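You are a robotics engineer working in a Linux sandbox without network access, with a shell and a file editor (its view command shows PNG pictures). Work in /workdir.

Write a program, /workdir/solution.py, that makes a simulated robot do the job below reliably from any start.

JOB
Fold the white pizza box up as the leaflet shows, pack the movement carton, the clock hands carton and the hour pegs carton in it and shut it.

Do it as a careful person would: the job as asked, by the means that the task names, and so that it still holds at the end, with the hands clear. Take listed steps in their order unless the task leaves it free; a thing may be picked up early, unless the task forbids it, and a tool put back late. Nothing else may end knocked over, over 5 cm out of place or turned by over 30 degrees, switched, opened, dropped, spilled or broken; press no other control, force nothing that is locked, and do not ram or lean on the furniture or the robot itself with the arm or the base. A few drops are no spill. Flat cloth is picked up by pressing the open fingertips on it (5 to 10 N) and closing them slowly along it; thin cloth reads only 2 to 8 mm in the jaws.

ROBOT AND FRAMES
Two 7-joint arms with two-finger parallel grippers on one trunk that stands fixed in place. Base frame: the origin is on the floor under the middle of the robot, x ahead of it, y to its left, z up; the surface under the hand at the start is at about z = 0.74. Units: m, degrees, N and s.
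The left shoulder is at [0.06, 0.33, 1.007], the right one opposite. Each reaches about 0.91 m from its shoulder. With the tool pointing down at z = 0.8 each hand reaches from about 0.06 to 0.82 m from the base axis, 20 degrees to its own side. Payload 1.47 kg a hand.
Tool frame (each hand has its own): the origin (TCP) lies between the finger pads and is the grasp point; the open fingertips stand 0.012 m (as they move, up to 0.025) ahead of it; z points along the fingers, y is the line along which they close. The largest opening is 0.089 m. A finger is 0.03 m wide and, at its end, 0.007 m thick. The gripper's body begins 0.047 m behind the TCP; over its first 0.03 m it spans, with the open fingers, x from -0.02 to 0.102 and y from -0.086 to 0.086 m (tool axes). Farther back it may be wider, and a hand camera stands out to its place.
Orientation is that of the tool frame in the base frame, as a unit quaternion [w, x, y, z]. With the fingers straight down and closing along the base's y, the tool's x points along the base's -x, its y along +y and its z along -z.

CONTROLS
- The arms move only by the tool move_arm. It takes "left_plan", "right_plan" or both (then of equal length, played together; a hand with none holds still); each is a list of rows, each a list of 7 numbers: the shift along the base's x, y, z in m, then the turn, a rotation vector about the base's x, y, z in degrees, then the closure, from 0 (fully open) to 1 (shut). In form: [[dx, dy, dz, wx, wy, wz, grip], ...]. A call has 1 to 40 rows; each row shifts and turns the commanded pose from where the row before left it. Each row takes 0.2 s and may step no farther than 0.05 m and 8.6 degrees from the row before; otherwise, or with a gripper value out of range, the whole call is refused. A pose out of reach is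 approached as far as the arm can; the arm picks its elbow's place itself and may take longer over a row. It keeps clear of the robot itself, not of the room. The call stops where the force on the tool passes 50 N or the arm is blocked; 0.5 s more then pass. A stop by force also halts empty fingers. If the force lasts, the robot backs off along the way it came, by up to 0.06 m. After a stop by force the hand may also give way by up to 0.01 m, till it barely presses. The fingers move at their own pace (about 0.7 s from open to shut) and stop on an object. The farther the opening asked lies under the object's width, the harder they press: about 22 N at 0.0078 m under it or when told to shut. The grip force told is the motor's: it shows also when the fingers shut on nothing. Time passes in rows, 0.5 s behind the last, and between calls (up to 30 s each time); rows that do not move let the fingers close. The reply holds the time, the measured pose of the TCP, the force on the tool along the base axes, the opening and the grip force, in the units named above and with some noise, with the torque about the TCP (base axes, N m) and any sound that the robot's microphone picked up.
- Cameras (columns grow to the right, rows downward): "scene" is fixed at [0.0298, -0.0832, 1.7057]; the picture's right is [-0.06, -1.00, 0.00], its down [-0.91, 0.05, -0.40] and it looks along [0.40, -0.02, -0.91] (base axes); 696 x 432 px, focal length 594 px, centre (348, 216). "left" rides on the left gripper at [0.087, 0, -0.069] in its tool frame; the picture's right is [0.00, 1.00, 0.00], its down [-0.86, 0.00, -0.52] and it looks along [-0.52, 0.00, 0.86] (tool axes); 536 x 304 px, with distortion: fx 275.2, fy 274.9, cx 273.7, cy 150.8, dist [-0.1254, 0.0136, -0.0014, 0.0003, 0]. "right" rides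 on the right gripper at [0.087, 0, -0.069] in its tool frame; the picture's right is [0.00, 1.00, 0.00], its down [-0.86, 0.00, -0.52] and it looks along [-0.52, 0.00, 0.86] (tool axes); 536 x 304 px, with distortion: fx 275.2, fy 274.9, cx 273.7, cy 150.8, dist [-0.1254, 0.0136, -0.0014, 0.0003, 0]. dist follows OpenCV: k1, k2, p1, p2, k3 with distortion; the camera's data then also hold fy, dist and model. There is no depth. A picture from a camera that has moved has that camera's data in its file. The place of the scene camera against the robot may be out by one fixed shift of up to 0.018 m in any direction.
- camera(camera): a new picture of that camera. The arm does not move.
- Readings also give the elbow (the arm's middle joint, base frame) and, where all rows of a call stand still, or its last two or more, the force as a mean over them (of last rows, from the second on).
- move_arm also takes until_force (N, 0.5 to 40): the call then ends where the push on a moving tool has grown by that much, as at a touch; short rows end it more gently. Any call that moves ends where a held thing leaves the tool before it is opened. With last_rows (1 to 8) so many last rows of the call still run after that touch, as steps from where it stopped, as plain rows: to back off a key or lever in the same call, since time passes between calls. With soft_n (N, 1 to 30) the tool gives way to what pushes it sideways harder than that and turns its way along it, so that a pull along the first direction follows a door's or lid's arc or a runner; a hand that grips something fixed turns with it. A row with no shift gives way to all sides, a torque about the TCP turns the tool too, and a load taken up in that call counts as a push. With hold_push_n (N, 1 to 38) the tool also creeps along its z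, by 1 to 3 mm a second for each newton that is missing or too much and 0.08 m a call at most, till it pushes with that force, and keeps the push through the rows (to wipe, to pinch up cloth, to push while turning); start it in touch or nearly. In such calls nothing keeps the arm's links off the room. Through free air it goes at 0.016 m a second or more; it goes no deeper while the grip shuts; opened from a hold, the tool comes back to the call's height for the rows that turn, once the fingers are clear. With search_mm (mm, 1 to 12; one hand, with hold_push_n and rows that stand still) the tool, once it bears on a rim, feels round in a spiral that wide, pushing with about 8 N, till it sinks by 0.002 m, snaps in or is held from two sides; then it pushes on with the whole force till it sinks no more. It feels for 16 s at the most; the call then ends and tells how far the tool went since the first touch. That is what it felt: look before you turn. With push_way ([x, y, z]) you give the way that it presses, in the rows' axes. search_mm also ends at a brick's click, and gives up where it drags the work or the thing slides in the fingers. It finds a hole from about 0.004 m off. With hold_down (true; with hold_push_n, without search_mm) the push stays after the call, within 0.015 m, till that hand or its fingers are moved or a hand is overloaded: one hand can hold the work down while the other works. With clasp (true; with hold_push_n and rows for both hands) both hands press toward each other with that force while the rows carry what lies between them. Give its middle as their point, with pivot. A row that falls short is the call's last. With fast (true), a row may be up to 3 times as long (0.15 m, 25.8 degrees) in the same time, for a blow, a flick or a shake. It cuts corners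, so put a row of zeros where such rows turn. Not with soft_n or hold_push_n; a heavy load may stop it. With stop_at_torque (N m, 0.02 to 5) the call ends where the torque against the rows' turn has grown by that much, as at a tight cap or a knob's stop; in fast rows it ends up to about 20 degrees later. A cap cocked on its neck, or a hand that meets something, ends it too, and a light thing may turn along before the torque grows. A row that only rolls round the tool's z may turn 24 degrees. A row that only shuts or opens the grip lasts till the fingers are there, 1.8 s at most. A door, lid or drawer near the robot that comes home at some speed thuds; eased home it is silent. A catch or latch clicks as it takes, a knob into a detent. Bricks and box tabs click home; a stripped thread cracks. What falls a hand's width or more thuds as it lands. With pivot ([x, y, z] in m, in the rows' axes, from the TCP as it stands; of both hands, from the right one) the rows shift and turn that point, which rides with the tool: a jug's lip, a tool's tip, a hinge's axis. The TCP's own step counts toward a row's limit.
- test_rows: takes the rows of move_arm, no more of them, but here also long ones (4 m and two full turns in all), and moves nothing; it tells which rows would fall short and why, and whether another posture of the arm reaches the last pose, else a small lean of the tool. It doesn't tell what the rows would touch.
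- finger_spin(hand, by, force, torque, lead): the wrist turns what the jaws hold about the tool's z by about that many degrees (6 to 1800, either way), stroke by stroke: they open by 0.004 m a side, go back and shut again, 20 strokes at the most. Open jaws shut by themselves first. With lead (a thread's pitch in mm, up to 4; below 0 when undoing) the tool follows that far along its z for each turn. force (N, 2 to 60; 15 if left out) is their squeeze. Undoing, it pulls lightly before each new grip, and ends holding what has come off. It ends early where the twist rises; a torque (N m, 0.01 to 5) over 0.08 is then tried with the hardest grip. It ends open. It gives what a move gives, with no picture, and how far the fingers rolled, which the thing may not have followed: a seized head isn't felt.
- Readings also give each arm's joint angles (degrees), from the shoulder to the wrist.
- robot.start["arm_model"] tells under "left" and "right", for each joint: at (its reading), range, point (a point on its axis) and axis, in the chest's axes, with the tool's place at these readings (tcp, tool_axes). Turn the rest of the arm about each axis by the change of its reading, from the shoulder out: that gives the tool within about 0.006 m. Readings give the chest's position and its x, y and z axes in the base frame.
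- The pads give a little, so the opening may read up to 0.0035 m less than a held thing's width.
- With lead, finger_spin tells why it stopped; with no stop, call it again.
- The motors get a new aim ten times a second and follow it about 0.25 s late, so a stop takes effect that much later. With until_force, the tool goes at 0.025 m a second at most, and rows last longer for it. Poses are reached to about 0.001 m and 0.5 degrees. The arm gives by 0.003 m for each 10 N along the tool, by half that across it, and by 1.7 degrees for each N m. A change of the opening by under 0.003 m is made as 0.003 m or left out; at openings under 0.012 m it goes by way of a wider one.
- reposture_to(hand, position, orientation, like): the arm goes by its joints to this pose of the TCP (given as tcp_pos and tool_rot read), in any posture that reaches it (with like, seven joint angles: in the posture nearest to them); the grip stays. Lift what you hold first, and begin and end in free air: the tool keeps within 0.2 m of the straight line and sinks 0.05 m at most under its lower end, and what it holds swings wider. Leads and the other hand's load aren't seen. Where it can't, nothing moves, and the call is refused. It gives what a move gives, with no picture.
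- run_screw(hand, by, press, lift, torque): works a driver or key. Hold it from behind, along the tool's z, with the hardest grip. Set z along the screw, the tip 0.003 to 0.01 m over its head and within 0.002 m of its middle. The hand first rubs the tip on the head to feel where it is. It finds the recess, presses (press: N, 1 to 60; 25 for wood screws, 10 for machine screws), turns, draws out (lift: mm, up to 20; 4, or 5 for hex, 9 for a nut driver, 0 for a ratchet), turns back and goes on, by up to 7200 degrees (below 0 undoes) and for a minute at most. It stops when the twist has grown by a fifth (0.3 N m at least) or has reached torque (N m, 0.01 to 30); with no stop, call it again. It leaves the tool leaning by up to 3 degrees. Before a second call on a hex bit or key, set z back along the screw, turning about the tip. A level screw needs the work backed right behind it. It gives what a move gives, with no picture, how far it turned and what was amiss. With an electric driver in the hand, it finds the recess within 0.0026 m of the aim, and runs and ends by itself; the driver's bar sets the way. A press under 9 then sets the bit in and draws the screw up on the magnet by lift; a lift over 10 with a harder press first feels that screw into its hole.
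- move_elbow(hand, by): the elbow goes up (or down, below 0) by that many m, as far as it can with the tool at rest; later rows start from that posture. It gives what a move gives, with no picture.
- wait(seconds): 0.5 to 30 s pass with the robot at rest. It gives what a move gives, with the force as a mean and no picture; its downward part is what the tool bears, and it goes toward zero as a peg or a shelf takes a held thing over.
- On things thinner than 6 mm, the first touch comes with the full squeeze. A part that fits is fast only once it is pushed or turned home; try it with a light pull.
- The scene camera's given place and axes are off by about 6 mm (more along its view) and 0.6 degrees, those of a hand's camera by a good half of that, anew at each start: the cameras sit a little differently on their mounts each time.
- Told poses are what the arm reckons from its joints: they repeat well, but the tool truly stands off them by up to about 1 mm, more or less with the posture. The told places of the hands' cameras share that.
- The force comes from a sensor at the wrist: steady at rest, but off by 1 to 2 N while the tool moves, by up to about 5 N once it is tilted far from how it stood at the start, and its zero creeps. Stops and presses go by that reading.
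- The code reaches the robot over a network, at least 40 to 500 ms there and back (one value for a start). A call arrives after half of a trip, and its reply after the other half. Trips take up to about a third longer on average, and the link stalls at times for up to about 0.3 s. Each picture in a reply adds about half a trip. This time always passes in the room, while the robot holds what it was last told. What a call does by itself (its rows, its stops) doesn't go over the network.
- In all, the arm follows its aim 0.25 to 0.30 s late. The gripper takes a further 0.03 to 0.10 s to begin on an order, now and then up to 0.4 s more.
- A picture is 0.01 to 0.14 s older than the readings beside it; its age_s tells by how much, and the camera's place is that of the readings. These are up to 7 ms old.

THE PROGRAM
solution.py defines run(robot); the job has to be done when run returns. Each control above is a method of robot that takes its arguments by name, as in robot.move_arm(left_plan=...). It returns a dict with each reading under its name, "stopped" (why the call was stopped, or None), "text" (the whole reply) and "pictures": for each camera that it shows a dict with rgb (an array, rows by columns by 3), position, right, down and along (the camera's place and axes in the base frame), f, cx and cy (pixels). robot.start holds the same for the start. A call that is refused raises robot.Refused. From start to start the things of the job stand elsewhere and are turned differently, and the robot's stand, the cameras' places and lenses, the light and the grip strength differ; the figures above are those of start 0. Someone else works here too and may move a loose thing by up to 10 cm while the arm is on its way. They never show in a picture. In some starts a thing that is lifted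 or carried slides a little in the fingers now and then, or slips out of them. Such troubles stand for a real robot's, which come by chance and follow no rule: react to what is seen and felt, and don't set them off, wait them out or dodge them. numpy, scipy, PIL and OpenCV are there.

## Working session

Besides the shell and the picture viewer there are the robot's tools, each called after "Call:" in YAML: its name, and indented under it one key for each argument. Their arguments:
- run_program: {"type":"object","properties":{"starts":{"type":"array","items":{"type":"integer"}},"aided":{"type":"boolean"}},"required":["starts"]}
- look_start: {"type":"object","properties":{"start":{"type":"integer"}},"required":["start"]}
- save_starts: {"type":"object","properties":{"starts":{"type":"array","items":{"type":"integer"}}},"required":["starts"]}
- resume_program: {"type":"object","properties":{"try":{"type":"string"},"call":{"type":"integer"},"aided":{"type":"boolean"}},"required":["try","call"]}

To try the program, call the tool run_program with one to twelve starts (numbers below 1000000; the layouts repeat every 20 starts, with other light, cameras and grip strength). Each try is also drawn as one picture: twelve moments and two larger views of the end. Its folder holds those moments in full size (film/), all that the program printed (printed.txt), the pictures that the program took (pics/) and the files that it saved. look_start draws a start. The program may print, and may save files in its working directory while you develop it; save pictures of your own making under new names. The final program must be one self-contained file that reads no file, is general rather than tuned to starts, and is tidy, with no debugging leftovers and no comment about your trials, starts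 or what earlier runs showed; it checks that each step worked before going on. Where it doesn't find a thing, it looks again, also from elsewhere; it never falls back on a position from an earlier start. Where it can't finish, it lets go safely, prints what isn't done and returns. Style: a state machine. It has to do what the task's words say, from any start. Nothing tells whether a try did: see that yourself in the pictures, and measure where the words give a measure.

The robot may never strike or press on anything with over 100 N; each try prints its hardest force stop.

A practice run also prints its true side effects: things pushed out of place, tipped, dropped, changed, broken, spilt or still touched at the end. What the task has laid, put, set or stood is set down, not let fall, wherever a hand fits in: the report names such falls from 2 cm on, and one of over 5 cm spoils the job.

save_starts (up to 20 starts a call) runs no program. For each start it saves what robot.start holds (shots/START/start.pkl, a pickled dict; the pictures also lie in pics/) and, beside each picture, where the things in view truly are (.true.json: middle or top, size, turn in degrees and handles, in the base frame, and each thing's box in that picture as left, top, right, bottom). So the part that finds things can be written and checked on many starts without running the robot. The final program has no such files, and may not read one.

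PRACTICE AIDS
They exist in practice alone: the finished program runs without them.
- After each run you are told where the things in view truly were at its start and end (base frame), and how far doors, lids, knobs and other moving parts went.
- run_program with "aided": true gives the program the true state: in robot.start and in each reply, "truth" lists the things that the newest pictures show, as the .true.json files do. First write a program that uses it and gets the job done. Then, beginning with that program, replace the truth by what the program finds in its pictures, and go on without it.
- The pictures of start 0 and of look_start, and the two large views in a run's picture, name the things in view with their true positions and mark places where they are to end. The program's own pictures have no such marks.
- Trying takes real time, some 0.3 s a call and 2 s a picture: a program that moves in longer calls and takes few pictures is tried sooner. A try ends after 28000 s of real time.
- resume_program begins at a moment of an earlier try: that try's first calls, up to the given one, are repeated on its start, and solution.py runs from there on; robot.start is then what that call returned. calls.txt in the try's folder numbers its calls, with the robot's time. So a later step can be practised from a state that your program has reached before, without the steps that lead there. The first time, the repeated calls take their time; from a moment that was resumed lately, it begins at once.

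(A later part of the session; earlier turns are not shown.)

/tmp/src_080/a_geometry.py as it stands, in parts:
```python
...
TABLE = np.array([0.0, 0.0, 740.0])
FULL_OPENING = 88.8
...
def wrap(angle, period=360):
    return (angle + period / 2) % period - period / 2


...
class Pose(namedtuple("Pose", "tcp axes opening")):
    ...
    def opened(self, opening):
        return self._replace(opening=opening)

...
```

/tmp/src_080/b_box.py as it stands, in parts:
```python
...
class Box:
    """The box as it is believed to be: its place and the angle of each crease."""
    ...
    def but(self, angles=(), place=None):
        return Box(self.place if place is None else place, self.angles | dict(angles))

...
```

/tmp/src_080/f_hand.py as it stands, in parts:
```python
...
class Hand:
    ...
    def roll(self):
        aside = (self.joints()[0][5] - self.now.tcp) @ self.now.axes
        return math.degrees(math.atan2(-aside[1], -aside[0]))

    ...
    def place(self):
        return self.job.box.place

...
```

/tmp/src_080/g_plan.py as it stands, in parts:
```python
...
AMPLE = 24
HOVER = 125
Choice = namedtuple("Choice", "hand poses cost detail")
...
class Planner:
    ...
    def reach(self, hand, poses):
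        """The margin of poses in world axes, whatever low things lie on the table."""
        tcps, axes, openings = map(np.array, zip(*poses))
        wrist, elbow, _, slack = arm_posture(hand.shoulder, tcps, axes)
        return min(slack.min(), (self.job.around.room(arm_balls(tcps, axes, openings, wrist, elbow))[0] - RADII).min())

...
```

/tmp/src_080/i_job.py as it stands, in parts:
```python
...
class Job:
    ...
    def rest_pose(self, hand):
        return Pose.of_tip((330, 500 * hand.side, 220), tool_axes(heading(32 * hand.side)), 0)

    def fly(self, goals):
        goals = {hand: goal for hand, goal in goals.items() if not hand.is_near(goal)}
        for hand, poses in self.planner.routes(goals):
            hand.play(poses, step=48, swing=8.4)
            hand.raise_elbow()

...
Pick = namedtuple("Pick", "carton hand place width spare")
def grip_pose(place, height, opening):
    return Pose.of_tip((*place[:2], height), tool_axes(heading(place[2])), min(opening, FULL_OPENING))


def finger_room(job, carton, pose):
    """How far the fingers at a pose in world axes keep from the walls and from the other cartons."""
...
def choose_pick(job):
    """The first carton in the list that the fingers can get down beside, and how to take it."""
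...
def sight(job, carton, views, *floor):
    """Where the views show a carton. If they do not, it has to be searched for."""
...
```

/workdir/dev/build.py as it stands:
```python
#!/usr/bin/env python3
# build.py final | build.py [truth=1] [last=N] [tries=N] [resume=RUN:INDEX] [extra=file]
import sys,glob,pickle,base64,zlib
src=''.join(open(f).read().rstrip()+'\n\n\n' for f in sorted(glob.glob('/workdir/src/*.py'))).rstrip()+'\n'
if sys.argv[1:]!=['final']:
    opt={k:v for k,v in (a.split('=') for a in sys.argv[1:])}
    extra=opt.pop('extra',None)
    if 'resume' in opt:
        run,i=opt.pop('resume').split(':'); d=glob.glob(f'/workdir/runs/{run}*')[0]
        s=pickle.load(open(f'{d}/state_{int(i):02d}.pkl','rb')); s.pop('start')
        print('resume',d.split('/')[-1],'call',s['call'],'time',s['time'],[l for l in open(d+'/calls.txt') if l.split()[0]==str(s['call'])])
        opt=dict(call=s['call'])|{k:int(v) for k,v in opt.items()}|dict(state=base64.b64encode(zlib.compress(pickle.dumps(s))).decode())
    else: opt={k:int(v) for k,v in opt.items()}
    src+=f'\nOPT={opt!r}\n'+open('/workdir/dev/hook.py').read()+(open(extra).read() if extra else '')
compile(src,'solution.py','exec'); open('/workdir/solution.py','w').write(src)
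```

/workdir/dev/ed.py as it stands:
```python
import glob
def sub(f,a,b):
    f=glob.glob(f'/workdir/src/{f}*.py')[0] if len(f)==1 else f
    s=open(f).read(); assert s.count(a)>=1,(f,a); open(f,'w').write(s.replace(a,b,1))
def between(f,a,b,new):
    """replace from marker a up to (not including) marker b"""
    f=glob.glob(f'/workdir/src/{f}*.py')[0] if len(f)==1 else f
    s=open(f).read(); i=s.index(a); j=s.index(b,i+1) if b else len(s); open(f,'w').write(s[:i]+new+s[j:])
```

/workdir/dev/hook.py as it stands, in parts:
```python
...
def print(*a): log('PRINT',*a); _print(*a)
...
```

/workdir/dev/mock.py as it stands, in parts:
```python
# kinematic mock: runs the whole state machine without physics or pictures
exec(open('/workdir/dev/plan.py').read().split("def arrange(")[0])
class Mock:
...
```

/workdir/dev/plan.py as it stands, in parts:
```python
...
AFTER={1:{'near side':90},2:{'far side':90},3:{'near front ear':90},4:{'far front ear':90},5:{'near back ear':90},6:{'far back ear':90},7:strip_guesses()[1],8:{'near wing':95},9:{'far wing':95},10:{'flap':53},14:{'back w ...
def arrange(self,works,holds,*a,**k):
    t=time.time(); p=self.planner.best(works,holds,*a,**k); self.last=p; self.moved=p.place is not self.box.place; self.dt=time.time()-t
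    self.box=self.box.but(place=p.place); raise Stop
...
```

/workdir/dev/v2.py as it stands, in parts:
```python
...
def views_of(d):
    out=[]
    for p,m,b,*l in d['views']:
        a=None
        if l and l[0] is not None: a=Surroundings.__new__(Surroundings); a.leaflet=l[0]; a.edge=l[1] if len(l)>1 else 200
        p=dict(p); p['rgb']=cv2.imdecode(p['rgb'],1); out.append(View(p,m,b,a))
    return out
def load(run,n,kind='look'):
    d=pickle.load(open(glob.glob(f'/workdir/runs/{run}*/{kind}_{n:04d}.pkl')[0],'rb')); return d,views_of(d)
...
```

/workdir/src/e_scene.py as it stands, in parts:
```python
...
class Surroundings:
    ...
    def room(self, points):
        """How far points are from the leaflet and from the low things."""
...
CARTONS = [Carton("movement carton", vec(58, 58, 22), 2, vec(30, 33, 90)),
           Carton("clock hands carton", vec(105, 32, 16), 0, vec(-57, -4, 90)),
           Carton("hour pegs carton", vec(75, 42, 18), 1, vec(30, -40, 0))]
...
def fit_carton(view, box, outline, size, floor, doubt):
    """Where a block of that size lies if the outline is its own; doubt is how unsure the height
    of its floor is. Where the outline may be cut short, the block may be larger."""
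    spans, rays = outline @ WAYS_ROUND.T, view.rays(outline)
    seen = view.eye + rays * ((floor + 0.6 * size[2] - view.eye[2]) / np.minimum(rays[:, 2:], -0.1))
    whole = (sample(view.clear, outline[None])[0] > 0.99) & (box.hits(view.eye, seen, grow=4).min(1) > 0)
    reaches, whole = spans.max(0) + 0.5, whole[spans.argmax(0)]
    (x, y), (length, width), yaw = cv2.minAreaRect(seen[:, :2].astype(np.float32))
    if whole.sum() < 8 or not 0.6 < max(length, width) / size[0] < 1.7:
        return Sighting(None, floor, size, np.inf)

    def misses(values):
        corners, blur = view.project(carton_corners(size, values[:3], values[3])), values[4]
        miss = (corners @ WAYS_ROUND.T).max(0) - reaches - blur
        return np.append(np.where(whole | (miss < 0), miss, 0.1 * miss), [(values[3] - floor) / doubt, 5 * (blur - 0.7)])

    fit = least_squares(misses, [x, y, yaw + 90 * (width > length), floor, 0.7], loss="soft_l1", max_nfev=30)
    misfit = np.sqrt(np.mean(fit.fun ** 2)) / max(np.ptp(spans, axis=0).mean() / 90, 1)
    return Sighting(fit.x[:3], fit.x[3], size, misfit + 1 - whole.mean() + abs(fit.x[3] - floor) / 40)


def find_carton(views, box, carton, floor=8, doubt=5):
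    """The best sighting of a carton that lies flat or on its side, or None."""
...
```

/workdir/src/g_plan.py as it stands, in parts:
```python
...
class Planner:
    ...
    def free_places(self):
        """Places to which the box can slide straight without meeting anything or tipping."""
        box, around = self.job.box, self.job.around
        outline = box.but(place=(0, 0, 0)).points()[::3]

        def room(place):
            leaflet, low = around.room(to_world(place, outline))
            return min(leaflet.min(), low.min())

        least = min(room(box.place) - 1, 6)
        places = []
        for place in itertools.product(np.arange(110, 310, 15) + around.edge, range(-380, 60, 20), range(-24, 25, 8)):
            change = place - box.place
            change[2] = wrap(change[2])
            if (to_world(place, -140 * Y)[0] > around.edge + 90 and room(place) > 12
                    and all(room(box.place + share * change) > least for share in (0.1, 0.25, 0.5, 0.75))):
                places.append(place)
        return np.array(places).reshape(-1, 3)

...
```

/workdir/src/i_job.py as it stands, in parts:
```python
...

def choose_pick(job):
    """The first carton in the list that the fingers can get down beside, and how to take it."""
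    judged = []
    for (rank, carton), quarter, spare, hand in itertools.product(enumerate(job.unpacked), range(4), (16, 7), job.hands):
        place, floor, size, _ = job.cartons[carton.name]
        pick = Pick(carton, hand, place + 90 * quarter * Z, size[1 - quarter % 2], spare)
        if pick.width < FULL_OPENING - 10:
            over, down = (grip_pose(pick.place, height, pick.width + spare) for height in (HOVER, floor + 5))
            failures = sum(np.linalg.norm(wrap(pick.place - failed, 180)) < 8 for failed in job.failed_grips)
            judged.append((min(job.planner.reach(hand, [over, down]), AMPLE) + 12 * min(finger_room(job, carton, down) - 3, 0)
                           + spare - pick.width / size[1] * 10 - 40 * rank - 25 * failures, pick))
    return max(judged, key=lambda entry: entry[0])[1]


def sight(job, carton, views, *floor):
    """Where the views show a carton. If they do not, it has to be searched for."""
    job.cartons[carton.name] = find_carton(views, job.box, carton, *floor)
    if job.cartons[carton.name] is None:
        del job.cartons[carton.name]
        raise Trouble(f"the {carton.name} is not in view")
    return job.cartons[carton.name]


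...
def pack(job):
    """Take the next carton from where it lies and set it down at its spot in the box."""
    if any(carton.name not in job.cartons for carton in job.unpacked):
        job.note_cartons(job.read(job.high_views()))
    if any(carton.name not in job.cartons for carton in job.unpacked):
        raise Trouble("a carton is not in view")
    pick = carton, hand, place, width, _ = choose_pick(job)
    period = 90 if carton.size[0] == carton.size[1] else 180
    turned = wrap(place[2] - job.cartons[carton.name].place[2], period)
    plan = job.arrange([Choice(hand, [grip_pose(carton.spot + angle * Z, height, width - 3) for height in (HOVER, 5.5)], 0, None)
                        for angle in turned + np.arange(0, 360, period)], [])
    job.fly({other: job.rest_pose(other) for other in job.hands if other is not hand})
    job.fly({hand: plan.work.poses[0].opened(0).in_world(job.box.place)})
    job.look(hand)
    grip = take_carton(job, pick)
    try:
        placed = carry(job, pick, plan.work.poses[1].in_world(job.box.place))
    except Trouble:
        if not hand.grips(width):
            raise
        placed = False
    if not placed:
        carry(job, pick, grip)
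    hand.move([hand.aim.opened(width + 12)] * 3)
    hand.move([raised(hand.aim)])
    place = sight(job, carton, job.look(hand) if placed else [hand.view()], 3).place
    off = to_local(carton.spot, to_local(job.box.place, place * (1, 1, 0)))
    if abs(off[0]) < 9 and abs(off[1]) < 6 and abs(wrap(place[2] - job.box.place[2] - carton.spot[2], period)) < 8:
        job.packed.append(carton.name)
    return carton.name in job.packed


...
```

View /workdir/v/a.png

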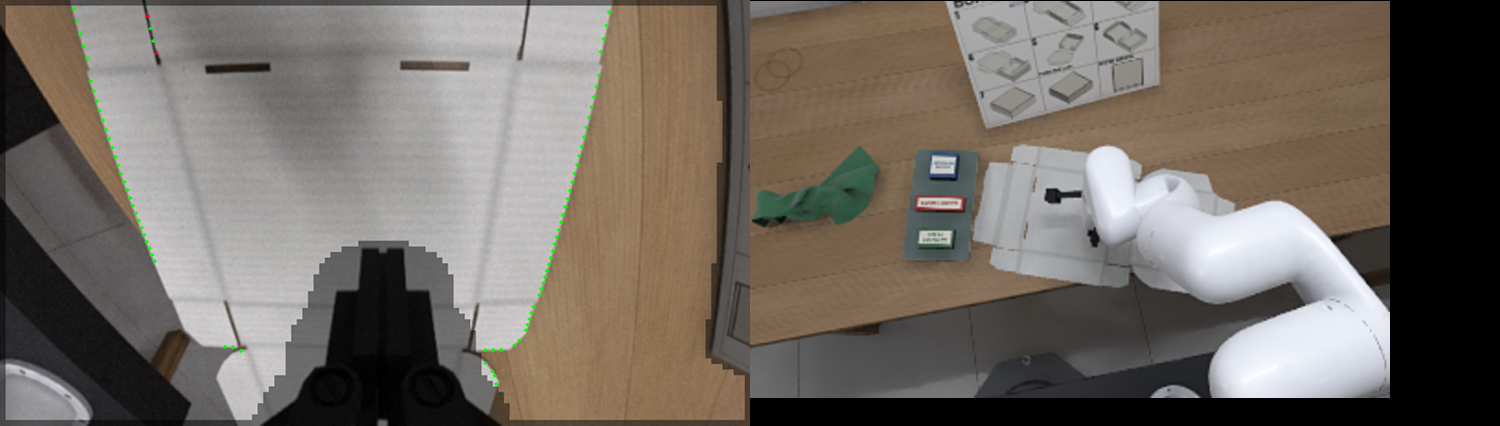

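```bash
cd /workdir; cat dev/plan.py; cat dev/evalcarton.py dev/v3.py
```

```text
# offline planner test on layouts built from the saved truth
import sys,glob,pickle,json,time
for f in sorted(glob.glob('/workdir/src/*.py')): exec(open(f).read())
np.set_printoptions(precision=0,suppress=True,linewidth=200)
class Stop(Exception): pass
class R: pass
def describe(c):
    if c is None: return '-'
    p=c.poses[-1]; z=p.axes[:,2]
    return f"{c.hand.name[0]} cam{math.degrees(math.atan2(p.axes[1,0],p.axes[0,0])):.0f} lean{math.degrees(math.acos(min(1,-z[2]))):.0f}@{math.degrees(math.atan2(-z[1],-z[0])):.0f} {p.tip().round()[:2]}"
EDGES=json.load(open('/workdir/dev/edges.json'))
def layout(n):
    r=R(); r.start=pickle.load(open(f'/workdir/shots/{n}/start.pkl','rb')); job=Job(r); T={}
    for f in glob.glob(f'/workdir/shots/{n}/pics/*.true.json'):
        for t in json.load(open(f))['things']: T[t['name']]=t
    x,y,yaw=json.load(open('/workdir/dev/poses.json'))[str(n)]; job.box=Box((x*1000,y*1000,yaw))
    a=job.around=Surroundings.__new__(Surroundings); L=T.get('box folding leaflet',dict(centre=[(EDGES[str(n)]+390+96)/1000,y-0.04,0],yaw=-95)); ly=L['yaw']+90
    a.leaflet=vec(*(vec(*L['centre'])*1000-96.5*heading(ly))[:2],ly); a.edge=EDGES[str(n)]
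    outs=[to_world((*(vec(*t['centre'])*1000)[:2],t['yaw']),rectangle(-t['size'][0]*500-4,t['size'][0]*500+4,t['size'][1]*500+4)) for k,t in T.items() if 'size' in t and 'centre' in t and 'pizza' not in k and 'leaflet' not in k]
    a.free=CELL*(cv2.distanceTransform(1-stencil(outs,MAP_POINTS.shape[:2]),cv2.DIST_L2,5)-0.5)
    for c in CARTONS:
        if c.name in T: t=T[c.name]; job.cartons[c.name]=Sighting(vec(*(vec(*t['centre'])*1000)[:2],t['yaw']),12,0)
    return job
AFTER={1:{'near side':90},2:{'far side':90},3:{'near front ear':90},4:{'far front ear':90},5:{'near back ear':90},6:{'far back ear':90},7:strip_guesses()[1],8:{'near wing':95},9:{'far wing':95},10:{'flap':53},14:{'back wall':34}}
def arrange(self,works,holds,*a,**k):
    t=time.time(); p=self.planner.best(works,holds,*a,**k); self.last=p; self.moved=p.place is not self.box.place; self.dt=time.time()-t
    self.box=self.box.but(place=p.place); raise Stop
Job.arrange=arrange
if __name__=='__main__':
  verbose='-v' in sys.argv
  for n in [int(a) for a in sys.argv[1:] if a!='-v'] or range(20):
    job=layout(n); job.tries=1; line=f'{n:2d} e{job.around.edge:.0f} {job.box.place}'; tt=0
    for i,s in enumerate(STATES[1:],1):
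        try: s.step(job,*s.arguments)
        except Stop: pass
        except AttributeError: line+=' ?'; continue
        p=job.last; tt=max(tt,job.dt)
        line+=f" {p.place if job.moved else ''}{p.work.hand.name[0] if p.work else '-'}{p.margin:.0f}"
        if verbose: print(s.name,f'{p.margin:.0f}',p.place,describe(p.work),'|',describe(p.hold),f'{job.dt:.1f}s')
        job.box=job.box.but(AFTER.get(i,{}))
    print(line,f'{tt:.1f}s',flush=True)
import sys; sys.path.insert(0,'/workdir/dev')
from v2 import *
np.set_printoptions(precision=1)
for pat in sys.argv[1:]:
  for f in sorted(glob.glob(f'/workdir/runs/{pat}*/carton_*.pkl')):
    d=pickle.load(open(f,'rb')); vs=views_of(d); out=[]; t0=time.time()
    st=pickle.load(open(sorted(glob.glob(f.rsplit('/',1)[0]+'/state_*.pkl'))[0 if len(vs)==10 else -1],'rb')); box=Box(*d.get('box',st['box']))
    for c in CARTONS:
        own=c.name==d['carton'] and len(d['floors'])==1 and len(vs)==1
        s=find_carton(vs,box,c,*((d['floors'][0],0.5) if own else ())); t=d['T'].get(c.name)
        if s is None: out.append(f"{c.name[:4]} None{'' if t else ' (unseen)'}"); continue
        if not t: out.append(f'{c.name[:4]} ?? {s.place} {s.misfit:.1f}'); continue
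        e=s.place[:2]-np.array(t['centre'][:2])*1000
        out.append(f"{c.name[:4]}{'*'*own} {e} {wrap(s.place[2]-t['yaw'],90):.0f} fl {s.floor-(t['centre'][2]*1000-740-c.size[2]/2):.0f} m {s.misfit:.1f}{'' if s.size[2]==c.size[2] else ' SIDE'}")
    print(f[14:-4].replace('_start','_').replace('carton_',''),len(vs),'%.1fs'%(time.time()-t0),' | '.join(out).replace('[ ','[').replace('  ',' '))
import sys; sys.path.insert(0,'/workdir/dev')
from v2 import *
ims=[]
for a in sys.argv[1:]:
    run,n=a.split(':'); d,vs=load(run,int(n),'carton')
    c=[c for c in CARTONS if c.name==d['carton']][0]
    for v in vs[:2]:
        im=draw(v,None); cv2.putText(im,a,(4,14),0,0.5,(0,255,255),1)
        for o in carton_outlines(v,c): o=o[0]; cv2.polylines(im,[np.int32(o*1.5)],True,(0,255,0),1)
        ims.append(im)
    print(a,find_carton(vs,Box(*d["box"]),c,*d["floors"]),{k:(t['centre'],t['yaw']) for k,t in d['T'].items() if 'carton' in k or 'board' in k})
sheet(ims,2)
```

```bash
cd /workdir; export OMP_NUM_THREADS=1 OPENBLAS_NUM_THREADS=1; cat > dev/evalcarton.py <<'E'
import sys; sys.path.insert(0,'/workdir/dev')
from v2 import *
np.set_printoptions(precision=1)
rows=[]
for pat in sys.argv[1:]:
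  for f in sorted(glob.glob(f'/workdir/runs/{pat}*/carton_*.pkl')):
    d=pickle.load(open(f,'rb')); vs=views_of(d); box=Box(*d['box']); c=[c for c in CARTONS if c.name==d['carton']][0]
    s=find_carton(vs,box,c,*d['floors']); t=d['T'].get(c.name); tag=f[14:-4].replace('_start','_').replace('carton_','')+f" {c.name[:4]} {len(vs)} {[round(x) for x in d['floors']]}"
    if s is None:
        if t: print(tag,'None',np.array(t['centre'])*1000-TABLE)
        continue
    if not t: continue
    e=s.place[:2]-np.array(t['centre'][:2])*1000; a=wrap(s.place[2]-t['yaw'],90); rows.append((np.hypot(*e),abs(a),s.misfit))
    if np.hypot(*e)>5 or abs(a)>4 or s.misfit>2.2: print(tag,e,round(a),f'm {s.misfit:.1f}','' if s.size[2]==c.size[2] else 'SIDE')
print(len(rows),np.percentile(rows,[50,90,99],axis=0))
E
python3 dev/evalcarton.py 080; python3 dev/v3.py 080_start41:36
```

```text
080_41/0036 move 1 [12, 2] None [408. 162.  23.]
118 [[1.5 0.4 0.6]
 [2.3 0.7 0.8]
 [3.9 1.2 1. ]]
080_start41:36 None {'movement carton': ([0.408, 0.162, 0.763], -103.0), 'clock hands carton': ([0.491, 0.143, 0.76], -103.0), 'hour pegs carton': ([0.564, 0.125, 0.761], -103.0), 'order goods board': ([0.486, 0.144, 0.746], -103.0)}
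```

View /workdir/v/a.png

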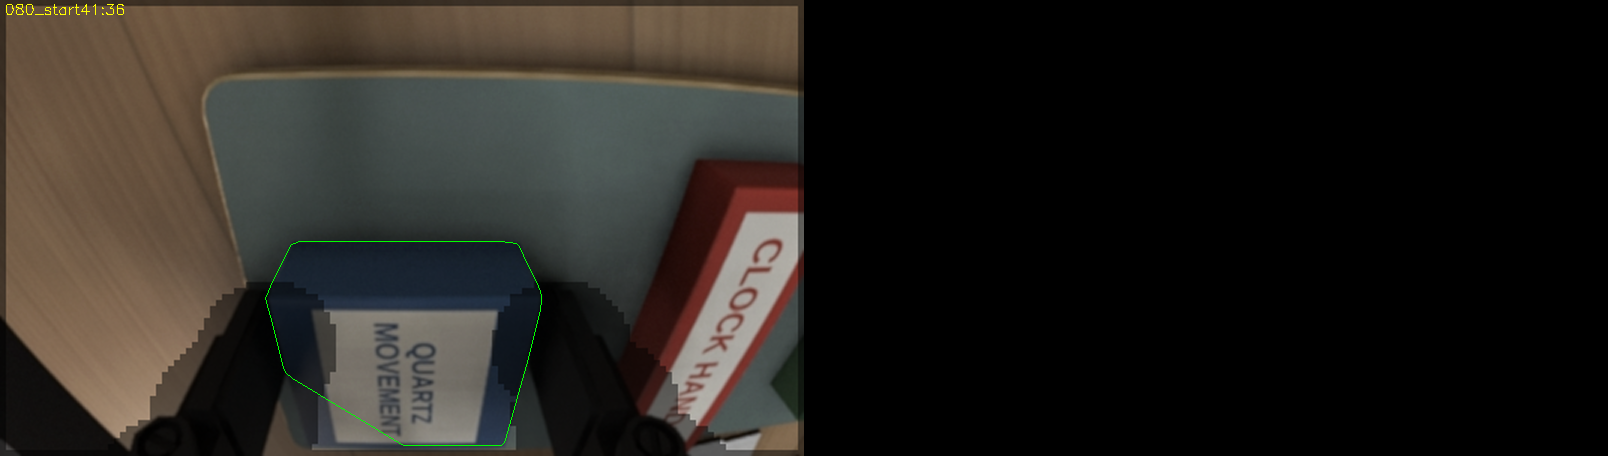

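```bash
cd /workdir/dev; export OMP_NUM_THREADS=1 OPENBLAS_NUM_THREADS=1; python3 - <<'E'
from ed import *
sub('e',"    reaches, whole = spans.max(0) + 0.5, whole[spans.argmax(0)]","    reaches, whole = spans.max(0) + 0.5, (whole & np.roll(whole, 1) & np.roll(whole, -1))[spans.argmax(0)]")
sub('g',"least = min(room(box.place) - 1, 6)","least = min(room(box.place) - 1, 14)")
sub('g',"room(place) > 12","room(place) > 20")
between('i','def choose_pick(job):','def sight(','''def symmetry(carton):
    return 90 if carton.size[0] == carton.size[1] else 180


def packings(job):
    """Ways to pack the first carton in the list that the fingers can get down beside."""
    judged = []
    for (rank, carton), quarter, spare, hand in itertools.product(enumerate(job.unpacked), range(4), (16, 7), job.hands):
        place, floor, size, _ = job.cartons[carton.name]
        pick = Pick(carton, hand, place + 90 * quarter * Z, size[1 - quarter % 2], spare)
        if pick.width < FULL_OPENING - 10:
            over, down = (grip_pose(pick.place, height, pick.width + spare) for height in (HOVER, floor + 5))
            failures = sum(np.linalg.norm(wrap(pick.place - failed, 180)) < 8 for failed in job.failed_grips)
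            cost = (12 * max(3 - finger_room(job, carton, down), 0) - min(job.planner.reach(hand, [over, down]), AMPLE)
                    - spare + 10 * pick.width / size[1] + 40 * rank + 25 * failures)
            judged.append((cost, 90 * quarter, pick))
    judged.sort(key=lambda entry: entry[0])
    least, _, first = judged[0]
    carton, choices = first.carton, {}
    for cost, turned, pick in judged:
        for angle in range(turned % symmetry(carton), 360, symmetry(carton)):
            if pick.carton is carton and cost < least + 30:
                poses = [grip_pose(carton.spot + angle * Z, height, pick.width - 3) for height in (HOVER, 5.5)]
                choices.setdefault((pick.hand, angle), Choice(pick.hand, poses, cost - least, pick))
    return list(choices.values())


''')
between('i','    pick = carton, hand, place, width, _ = choose_pick(job)','    job.fly({other: job.rest_pose(other) for other in job.hands if other is not hand})\n    job.fly({hand: plan.work.poses[0].opened(0)','''    plan = job.arrange(packings(job), [])
    pick = carton, hand, _, width, _ = plan.work.detail
''')
sub('i',"carton.spot[2], period)) < 8:","carton.spot[2], symmetry(carton))) < 8:")
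sub('/workdir/dev/plan.py',"t['yaw']),12,0)","t['yaw']),12,c.size,0)")
sub('/workdir/dev/plan.py',"        job.box=job.box.but(AFTER.get(i,{}))","        job.box=job.box.but(AFTER.get(i,{}))\n        if 'pack' in s.name: job.packed.append(p.work.detail.carton.name); line+=p.work.detail.carton.name[0]+str(int(p.work.detail.width))")
sub('/workdir/dev/plan.py',"    for c in CARTONS:\n        if c.name in T:","    for c in CARTONS:\n        if c.name not in T: print('missing',c.name)\n        if c.name in T:")
E
cd ..; python3 dev/evalcarton.py 080; (python3 dev/plan.py 0 1 2 3 4 5 6 7 8 9 > /tmp/p1 2>&1 & python3 dev/plan.py 10 11 12 13 14 15 16 17 18 19 > /tmp/p2 2>&1; wait); cat /tmp/p1 /tmp/p2 | sed 's/\[ */[/g; s/  */ /g; s/\.//g'
```

```text
119 [[1.4 0.4 0.6]
 [2.3 0.7 0.9]
 [3.9 1.2 1. ]]
 0 e194 [423 -136 6] r24 [364 -160 8]r24 l24 l23 [439 -320 16]r24 [379 -320 8]r24 [349 -300 8]l18 [349 -260 8]r19 r19 r24 l24m58 l24c32 r24h42 r20 [364 -260 0]r20 ? 60s
 1 e234 [459 -158 -2] l24 [419 -160 0]r24 l24 l22 [449 -320 16]r24 [389 -320 16]r24 [359 -300 16]l18 [344 -260 16]r19 r19 r24 l24m58 l24c32 r24h42 r8 [359 -260 0]r19 ? 75s
 2 e298 [492 -262 2] r24 r24 l24 [408 -300 24]l24 r16 r24 [423 -280 8]l6 [408 -220 16]r24 r24 r24 l24m58 l24c32 r24h42 r20 [438 -220 8]r18 ? 44s
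 3 e202 [421 -148 -2] l24 [387 -160 0]r24 l24 l20 [432 -300 24]r24 [372 -300 24]r24 l13 [342 -260 24]r20 r20 r24 l24m58 l24c32 r24h42 [342 -260 8]r20 [357 -260 0]r19 ? 42s
 4 e202 [416 -170 -7] l24 [387 -180 -8]r24 l24 l9 [447 -360 8]r23 [402 -360 0]r24 [357 -300 0]l18 [342 -260 8]r22 r22 r24 l24m58 l24c32 r24h42 r20 [357 -260 0]r19 ? 57s
 5 e234 [430 -136 -27] l24 r13 l24 r8 [434 -300 24]r24 [389 -300 24]r23 [389 -280 24]l18 [374 -240 24]r23 [374 -240 16]r24 r24 l24m58 l24c32 r24h42 r15 [374 -240 0]r24 ? 126s
 6 e346 [524 -78 6] l24 r24 l24 [486 -80 8]l24 r24 r24 l13 r24 r24 r24 l24m58 l24c32 l24h42 r24 r24 ? 16s
 7 e246 [448 -137 9] l24 r20 l24 l24 [491 -140 -8]r24 [446 -140 -16]r24 l18 [461 -140 0]r24 [461 -140 -8]r24 r24 l24m58 l24c32 l24h42 r24 r24 ? 17s
 8 e278 [497 -107 -5] l24 [463 -100 -8]r24 l24 [448 -100 0]l24 [463 -80 0]r24 r24 l18 r24 r24 r24 l24m58 l24c32 l24h42 r24 r24 ? 11s
 9 e342 [546 -247 -28] l24 r24 l24 [452 -240 24]l24 r23 r24 l18 [452 -180 24]r24 r22 r24 l24m58 l24c32 r24h42 r17 [452 -180 8]r24 ? 56s
10 e210 [416 -118 -11] l24 l8 l24 [380 -140 -8]l24 [395 -380 16]r23 [365 -380 16]r24 [350 -300 16]l18 [335 -260 16]r23 r23 r24 l24m58 l24c32 r24h42 [335 -260 8]r20 [350 -240 0]r20 ? 51s
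11 e186 [477 -269 -18] l23 [386 -220 -16]r24 l24 [356 -200 -8]l19 [326 -380 24]r16 r24 [296 -320 24]l18 [296 -280 24]r19 r19 r24 l24m58 l24c32 r24h42 [311 -280 8]r19 [326 -280 -8]r24 ? 70s
12 e234 [428 -166 -1] l24 r24 l24 l9 [449 -320 16]r24 [389 -320 16]r24 [359 -300 16]l18 [344 -260 16]r19 r19 r24 l24m58 l24c32 r24h42 r8 [359 -260 0]r19 ? 63s
13 e298 [504 -232 1] r24 r14 l23 [438 -240 16]l18 [453 -300 16]r24 r24 [423 -260 16]l18 [408 -220 16]r24 r24 r24 l24m58 l24c32 r24h42 r20 [423 -200 8]r18 ? 63s
14 e262 [498 -304 4] r24 [447 -300 0]r24 l24 [402 -280 16]l20 [417 -360 16]r24 r24 [387 -280 16]l18 [372 -240 16]r24 r24 r24 l24m58 l24c32 r24h42 r15 [372 -240 0]r24 ? 52s
15 e250 [448 -61 -19] l24 r13 l24 [420 -100 -8]l24 [465 -120 -16]r24 r18 l18 [495 -120 -8]r24 r24 r24 l24m58 l24c32 l24h42 r24 r24 ? 36s
16 e286 [485 -228 -17] l24 r22 l24 [411 -220 8]l22 [441 -320 16]r24 r24 [396 -280 16]l18 [396 -220 16]r24 r24 r24 l24m58 l24c32 r24h42 r20 [426 -200 8]r19 ? 59s
17 e238 [472 -173 11] r24 [423 -200 8]r24 l24 l23 [438 -340 16]r24 [393 -340 16]r24 [393 -280 16]l18 [378 -240 16]r22 r15 r24 l24m58 l24c32 r24h42 r16 [378 -240 0]r24 ? 56s
18 e246 [429 -141 -3] l24 r13 l24 l13 [476 -120 -8]r21 [431 -120 -16]r24 l18 [446 -160 0]r24 [446 -160 -8]r24 r24 l24m58 l24c32 l24h42 r24 r24 ? 27s
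19 e290 [515 -295 13] r24 [475 -320 8]r24 l24 [400 -320 24]l24 r21 r24 [400 -260 24]l18 [400 -220 24]r24 r22 r24 l24m58 l24c32 r24h42 [400 -220 16]r20 [430 -200 8]r19 ? 43s
```

```bash
cd /workdir; python3 dev/build.py tries=6
```

```text
(no output)
```

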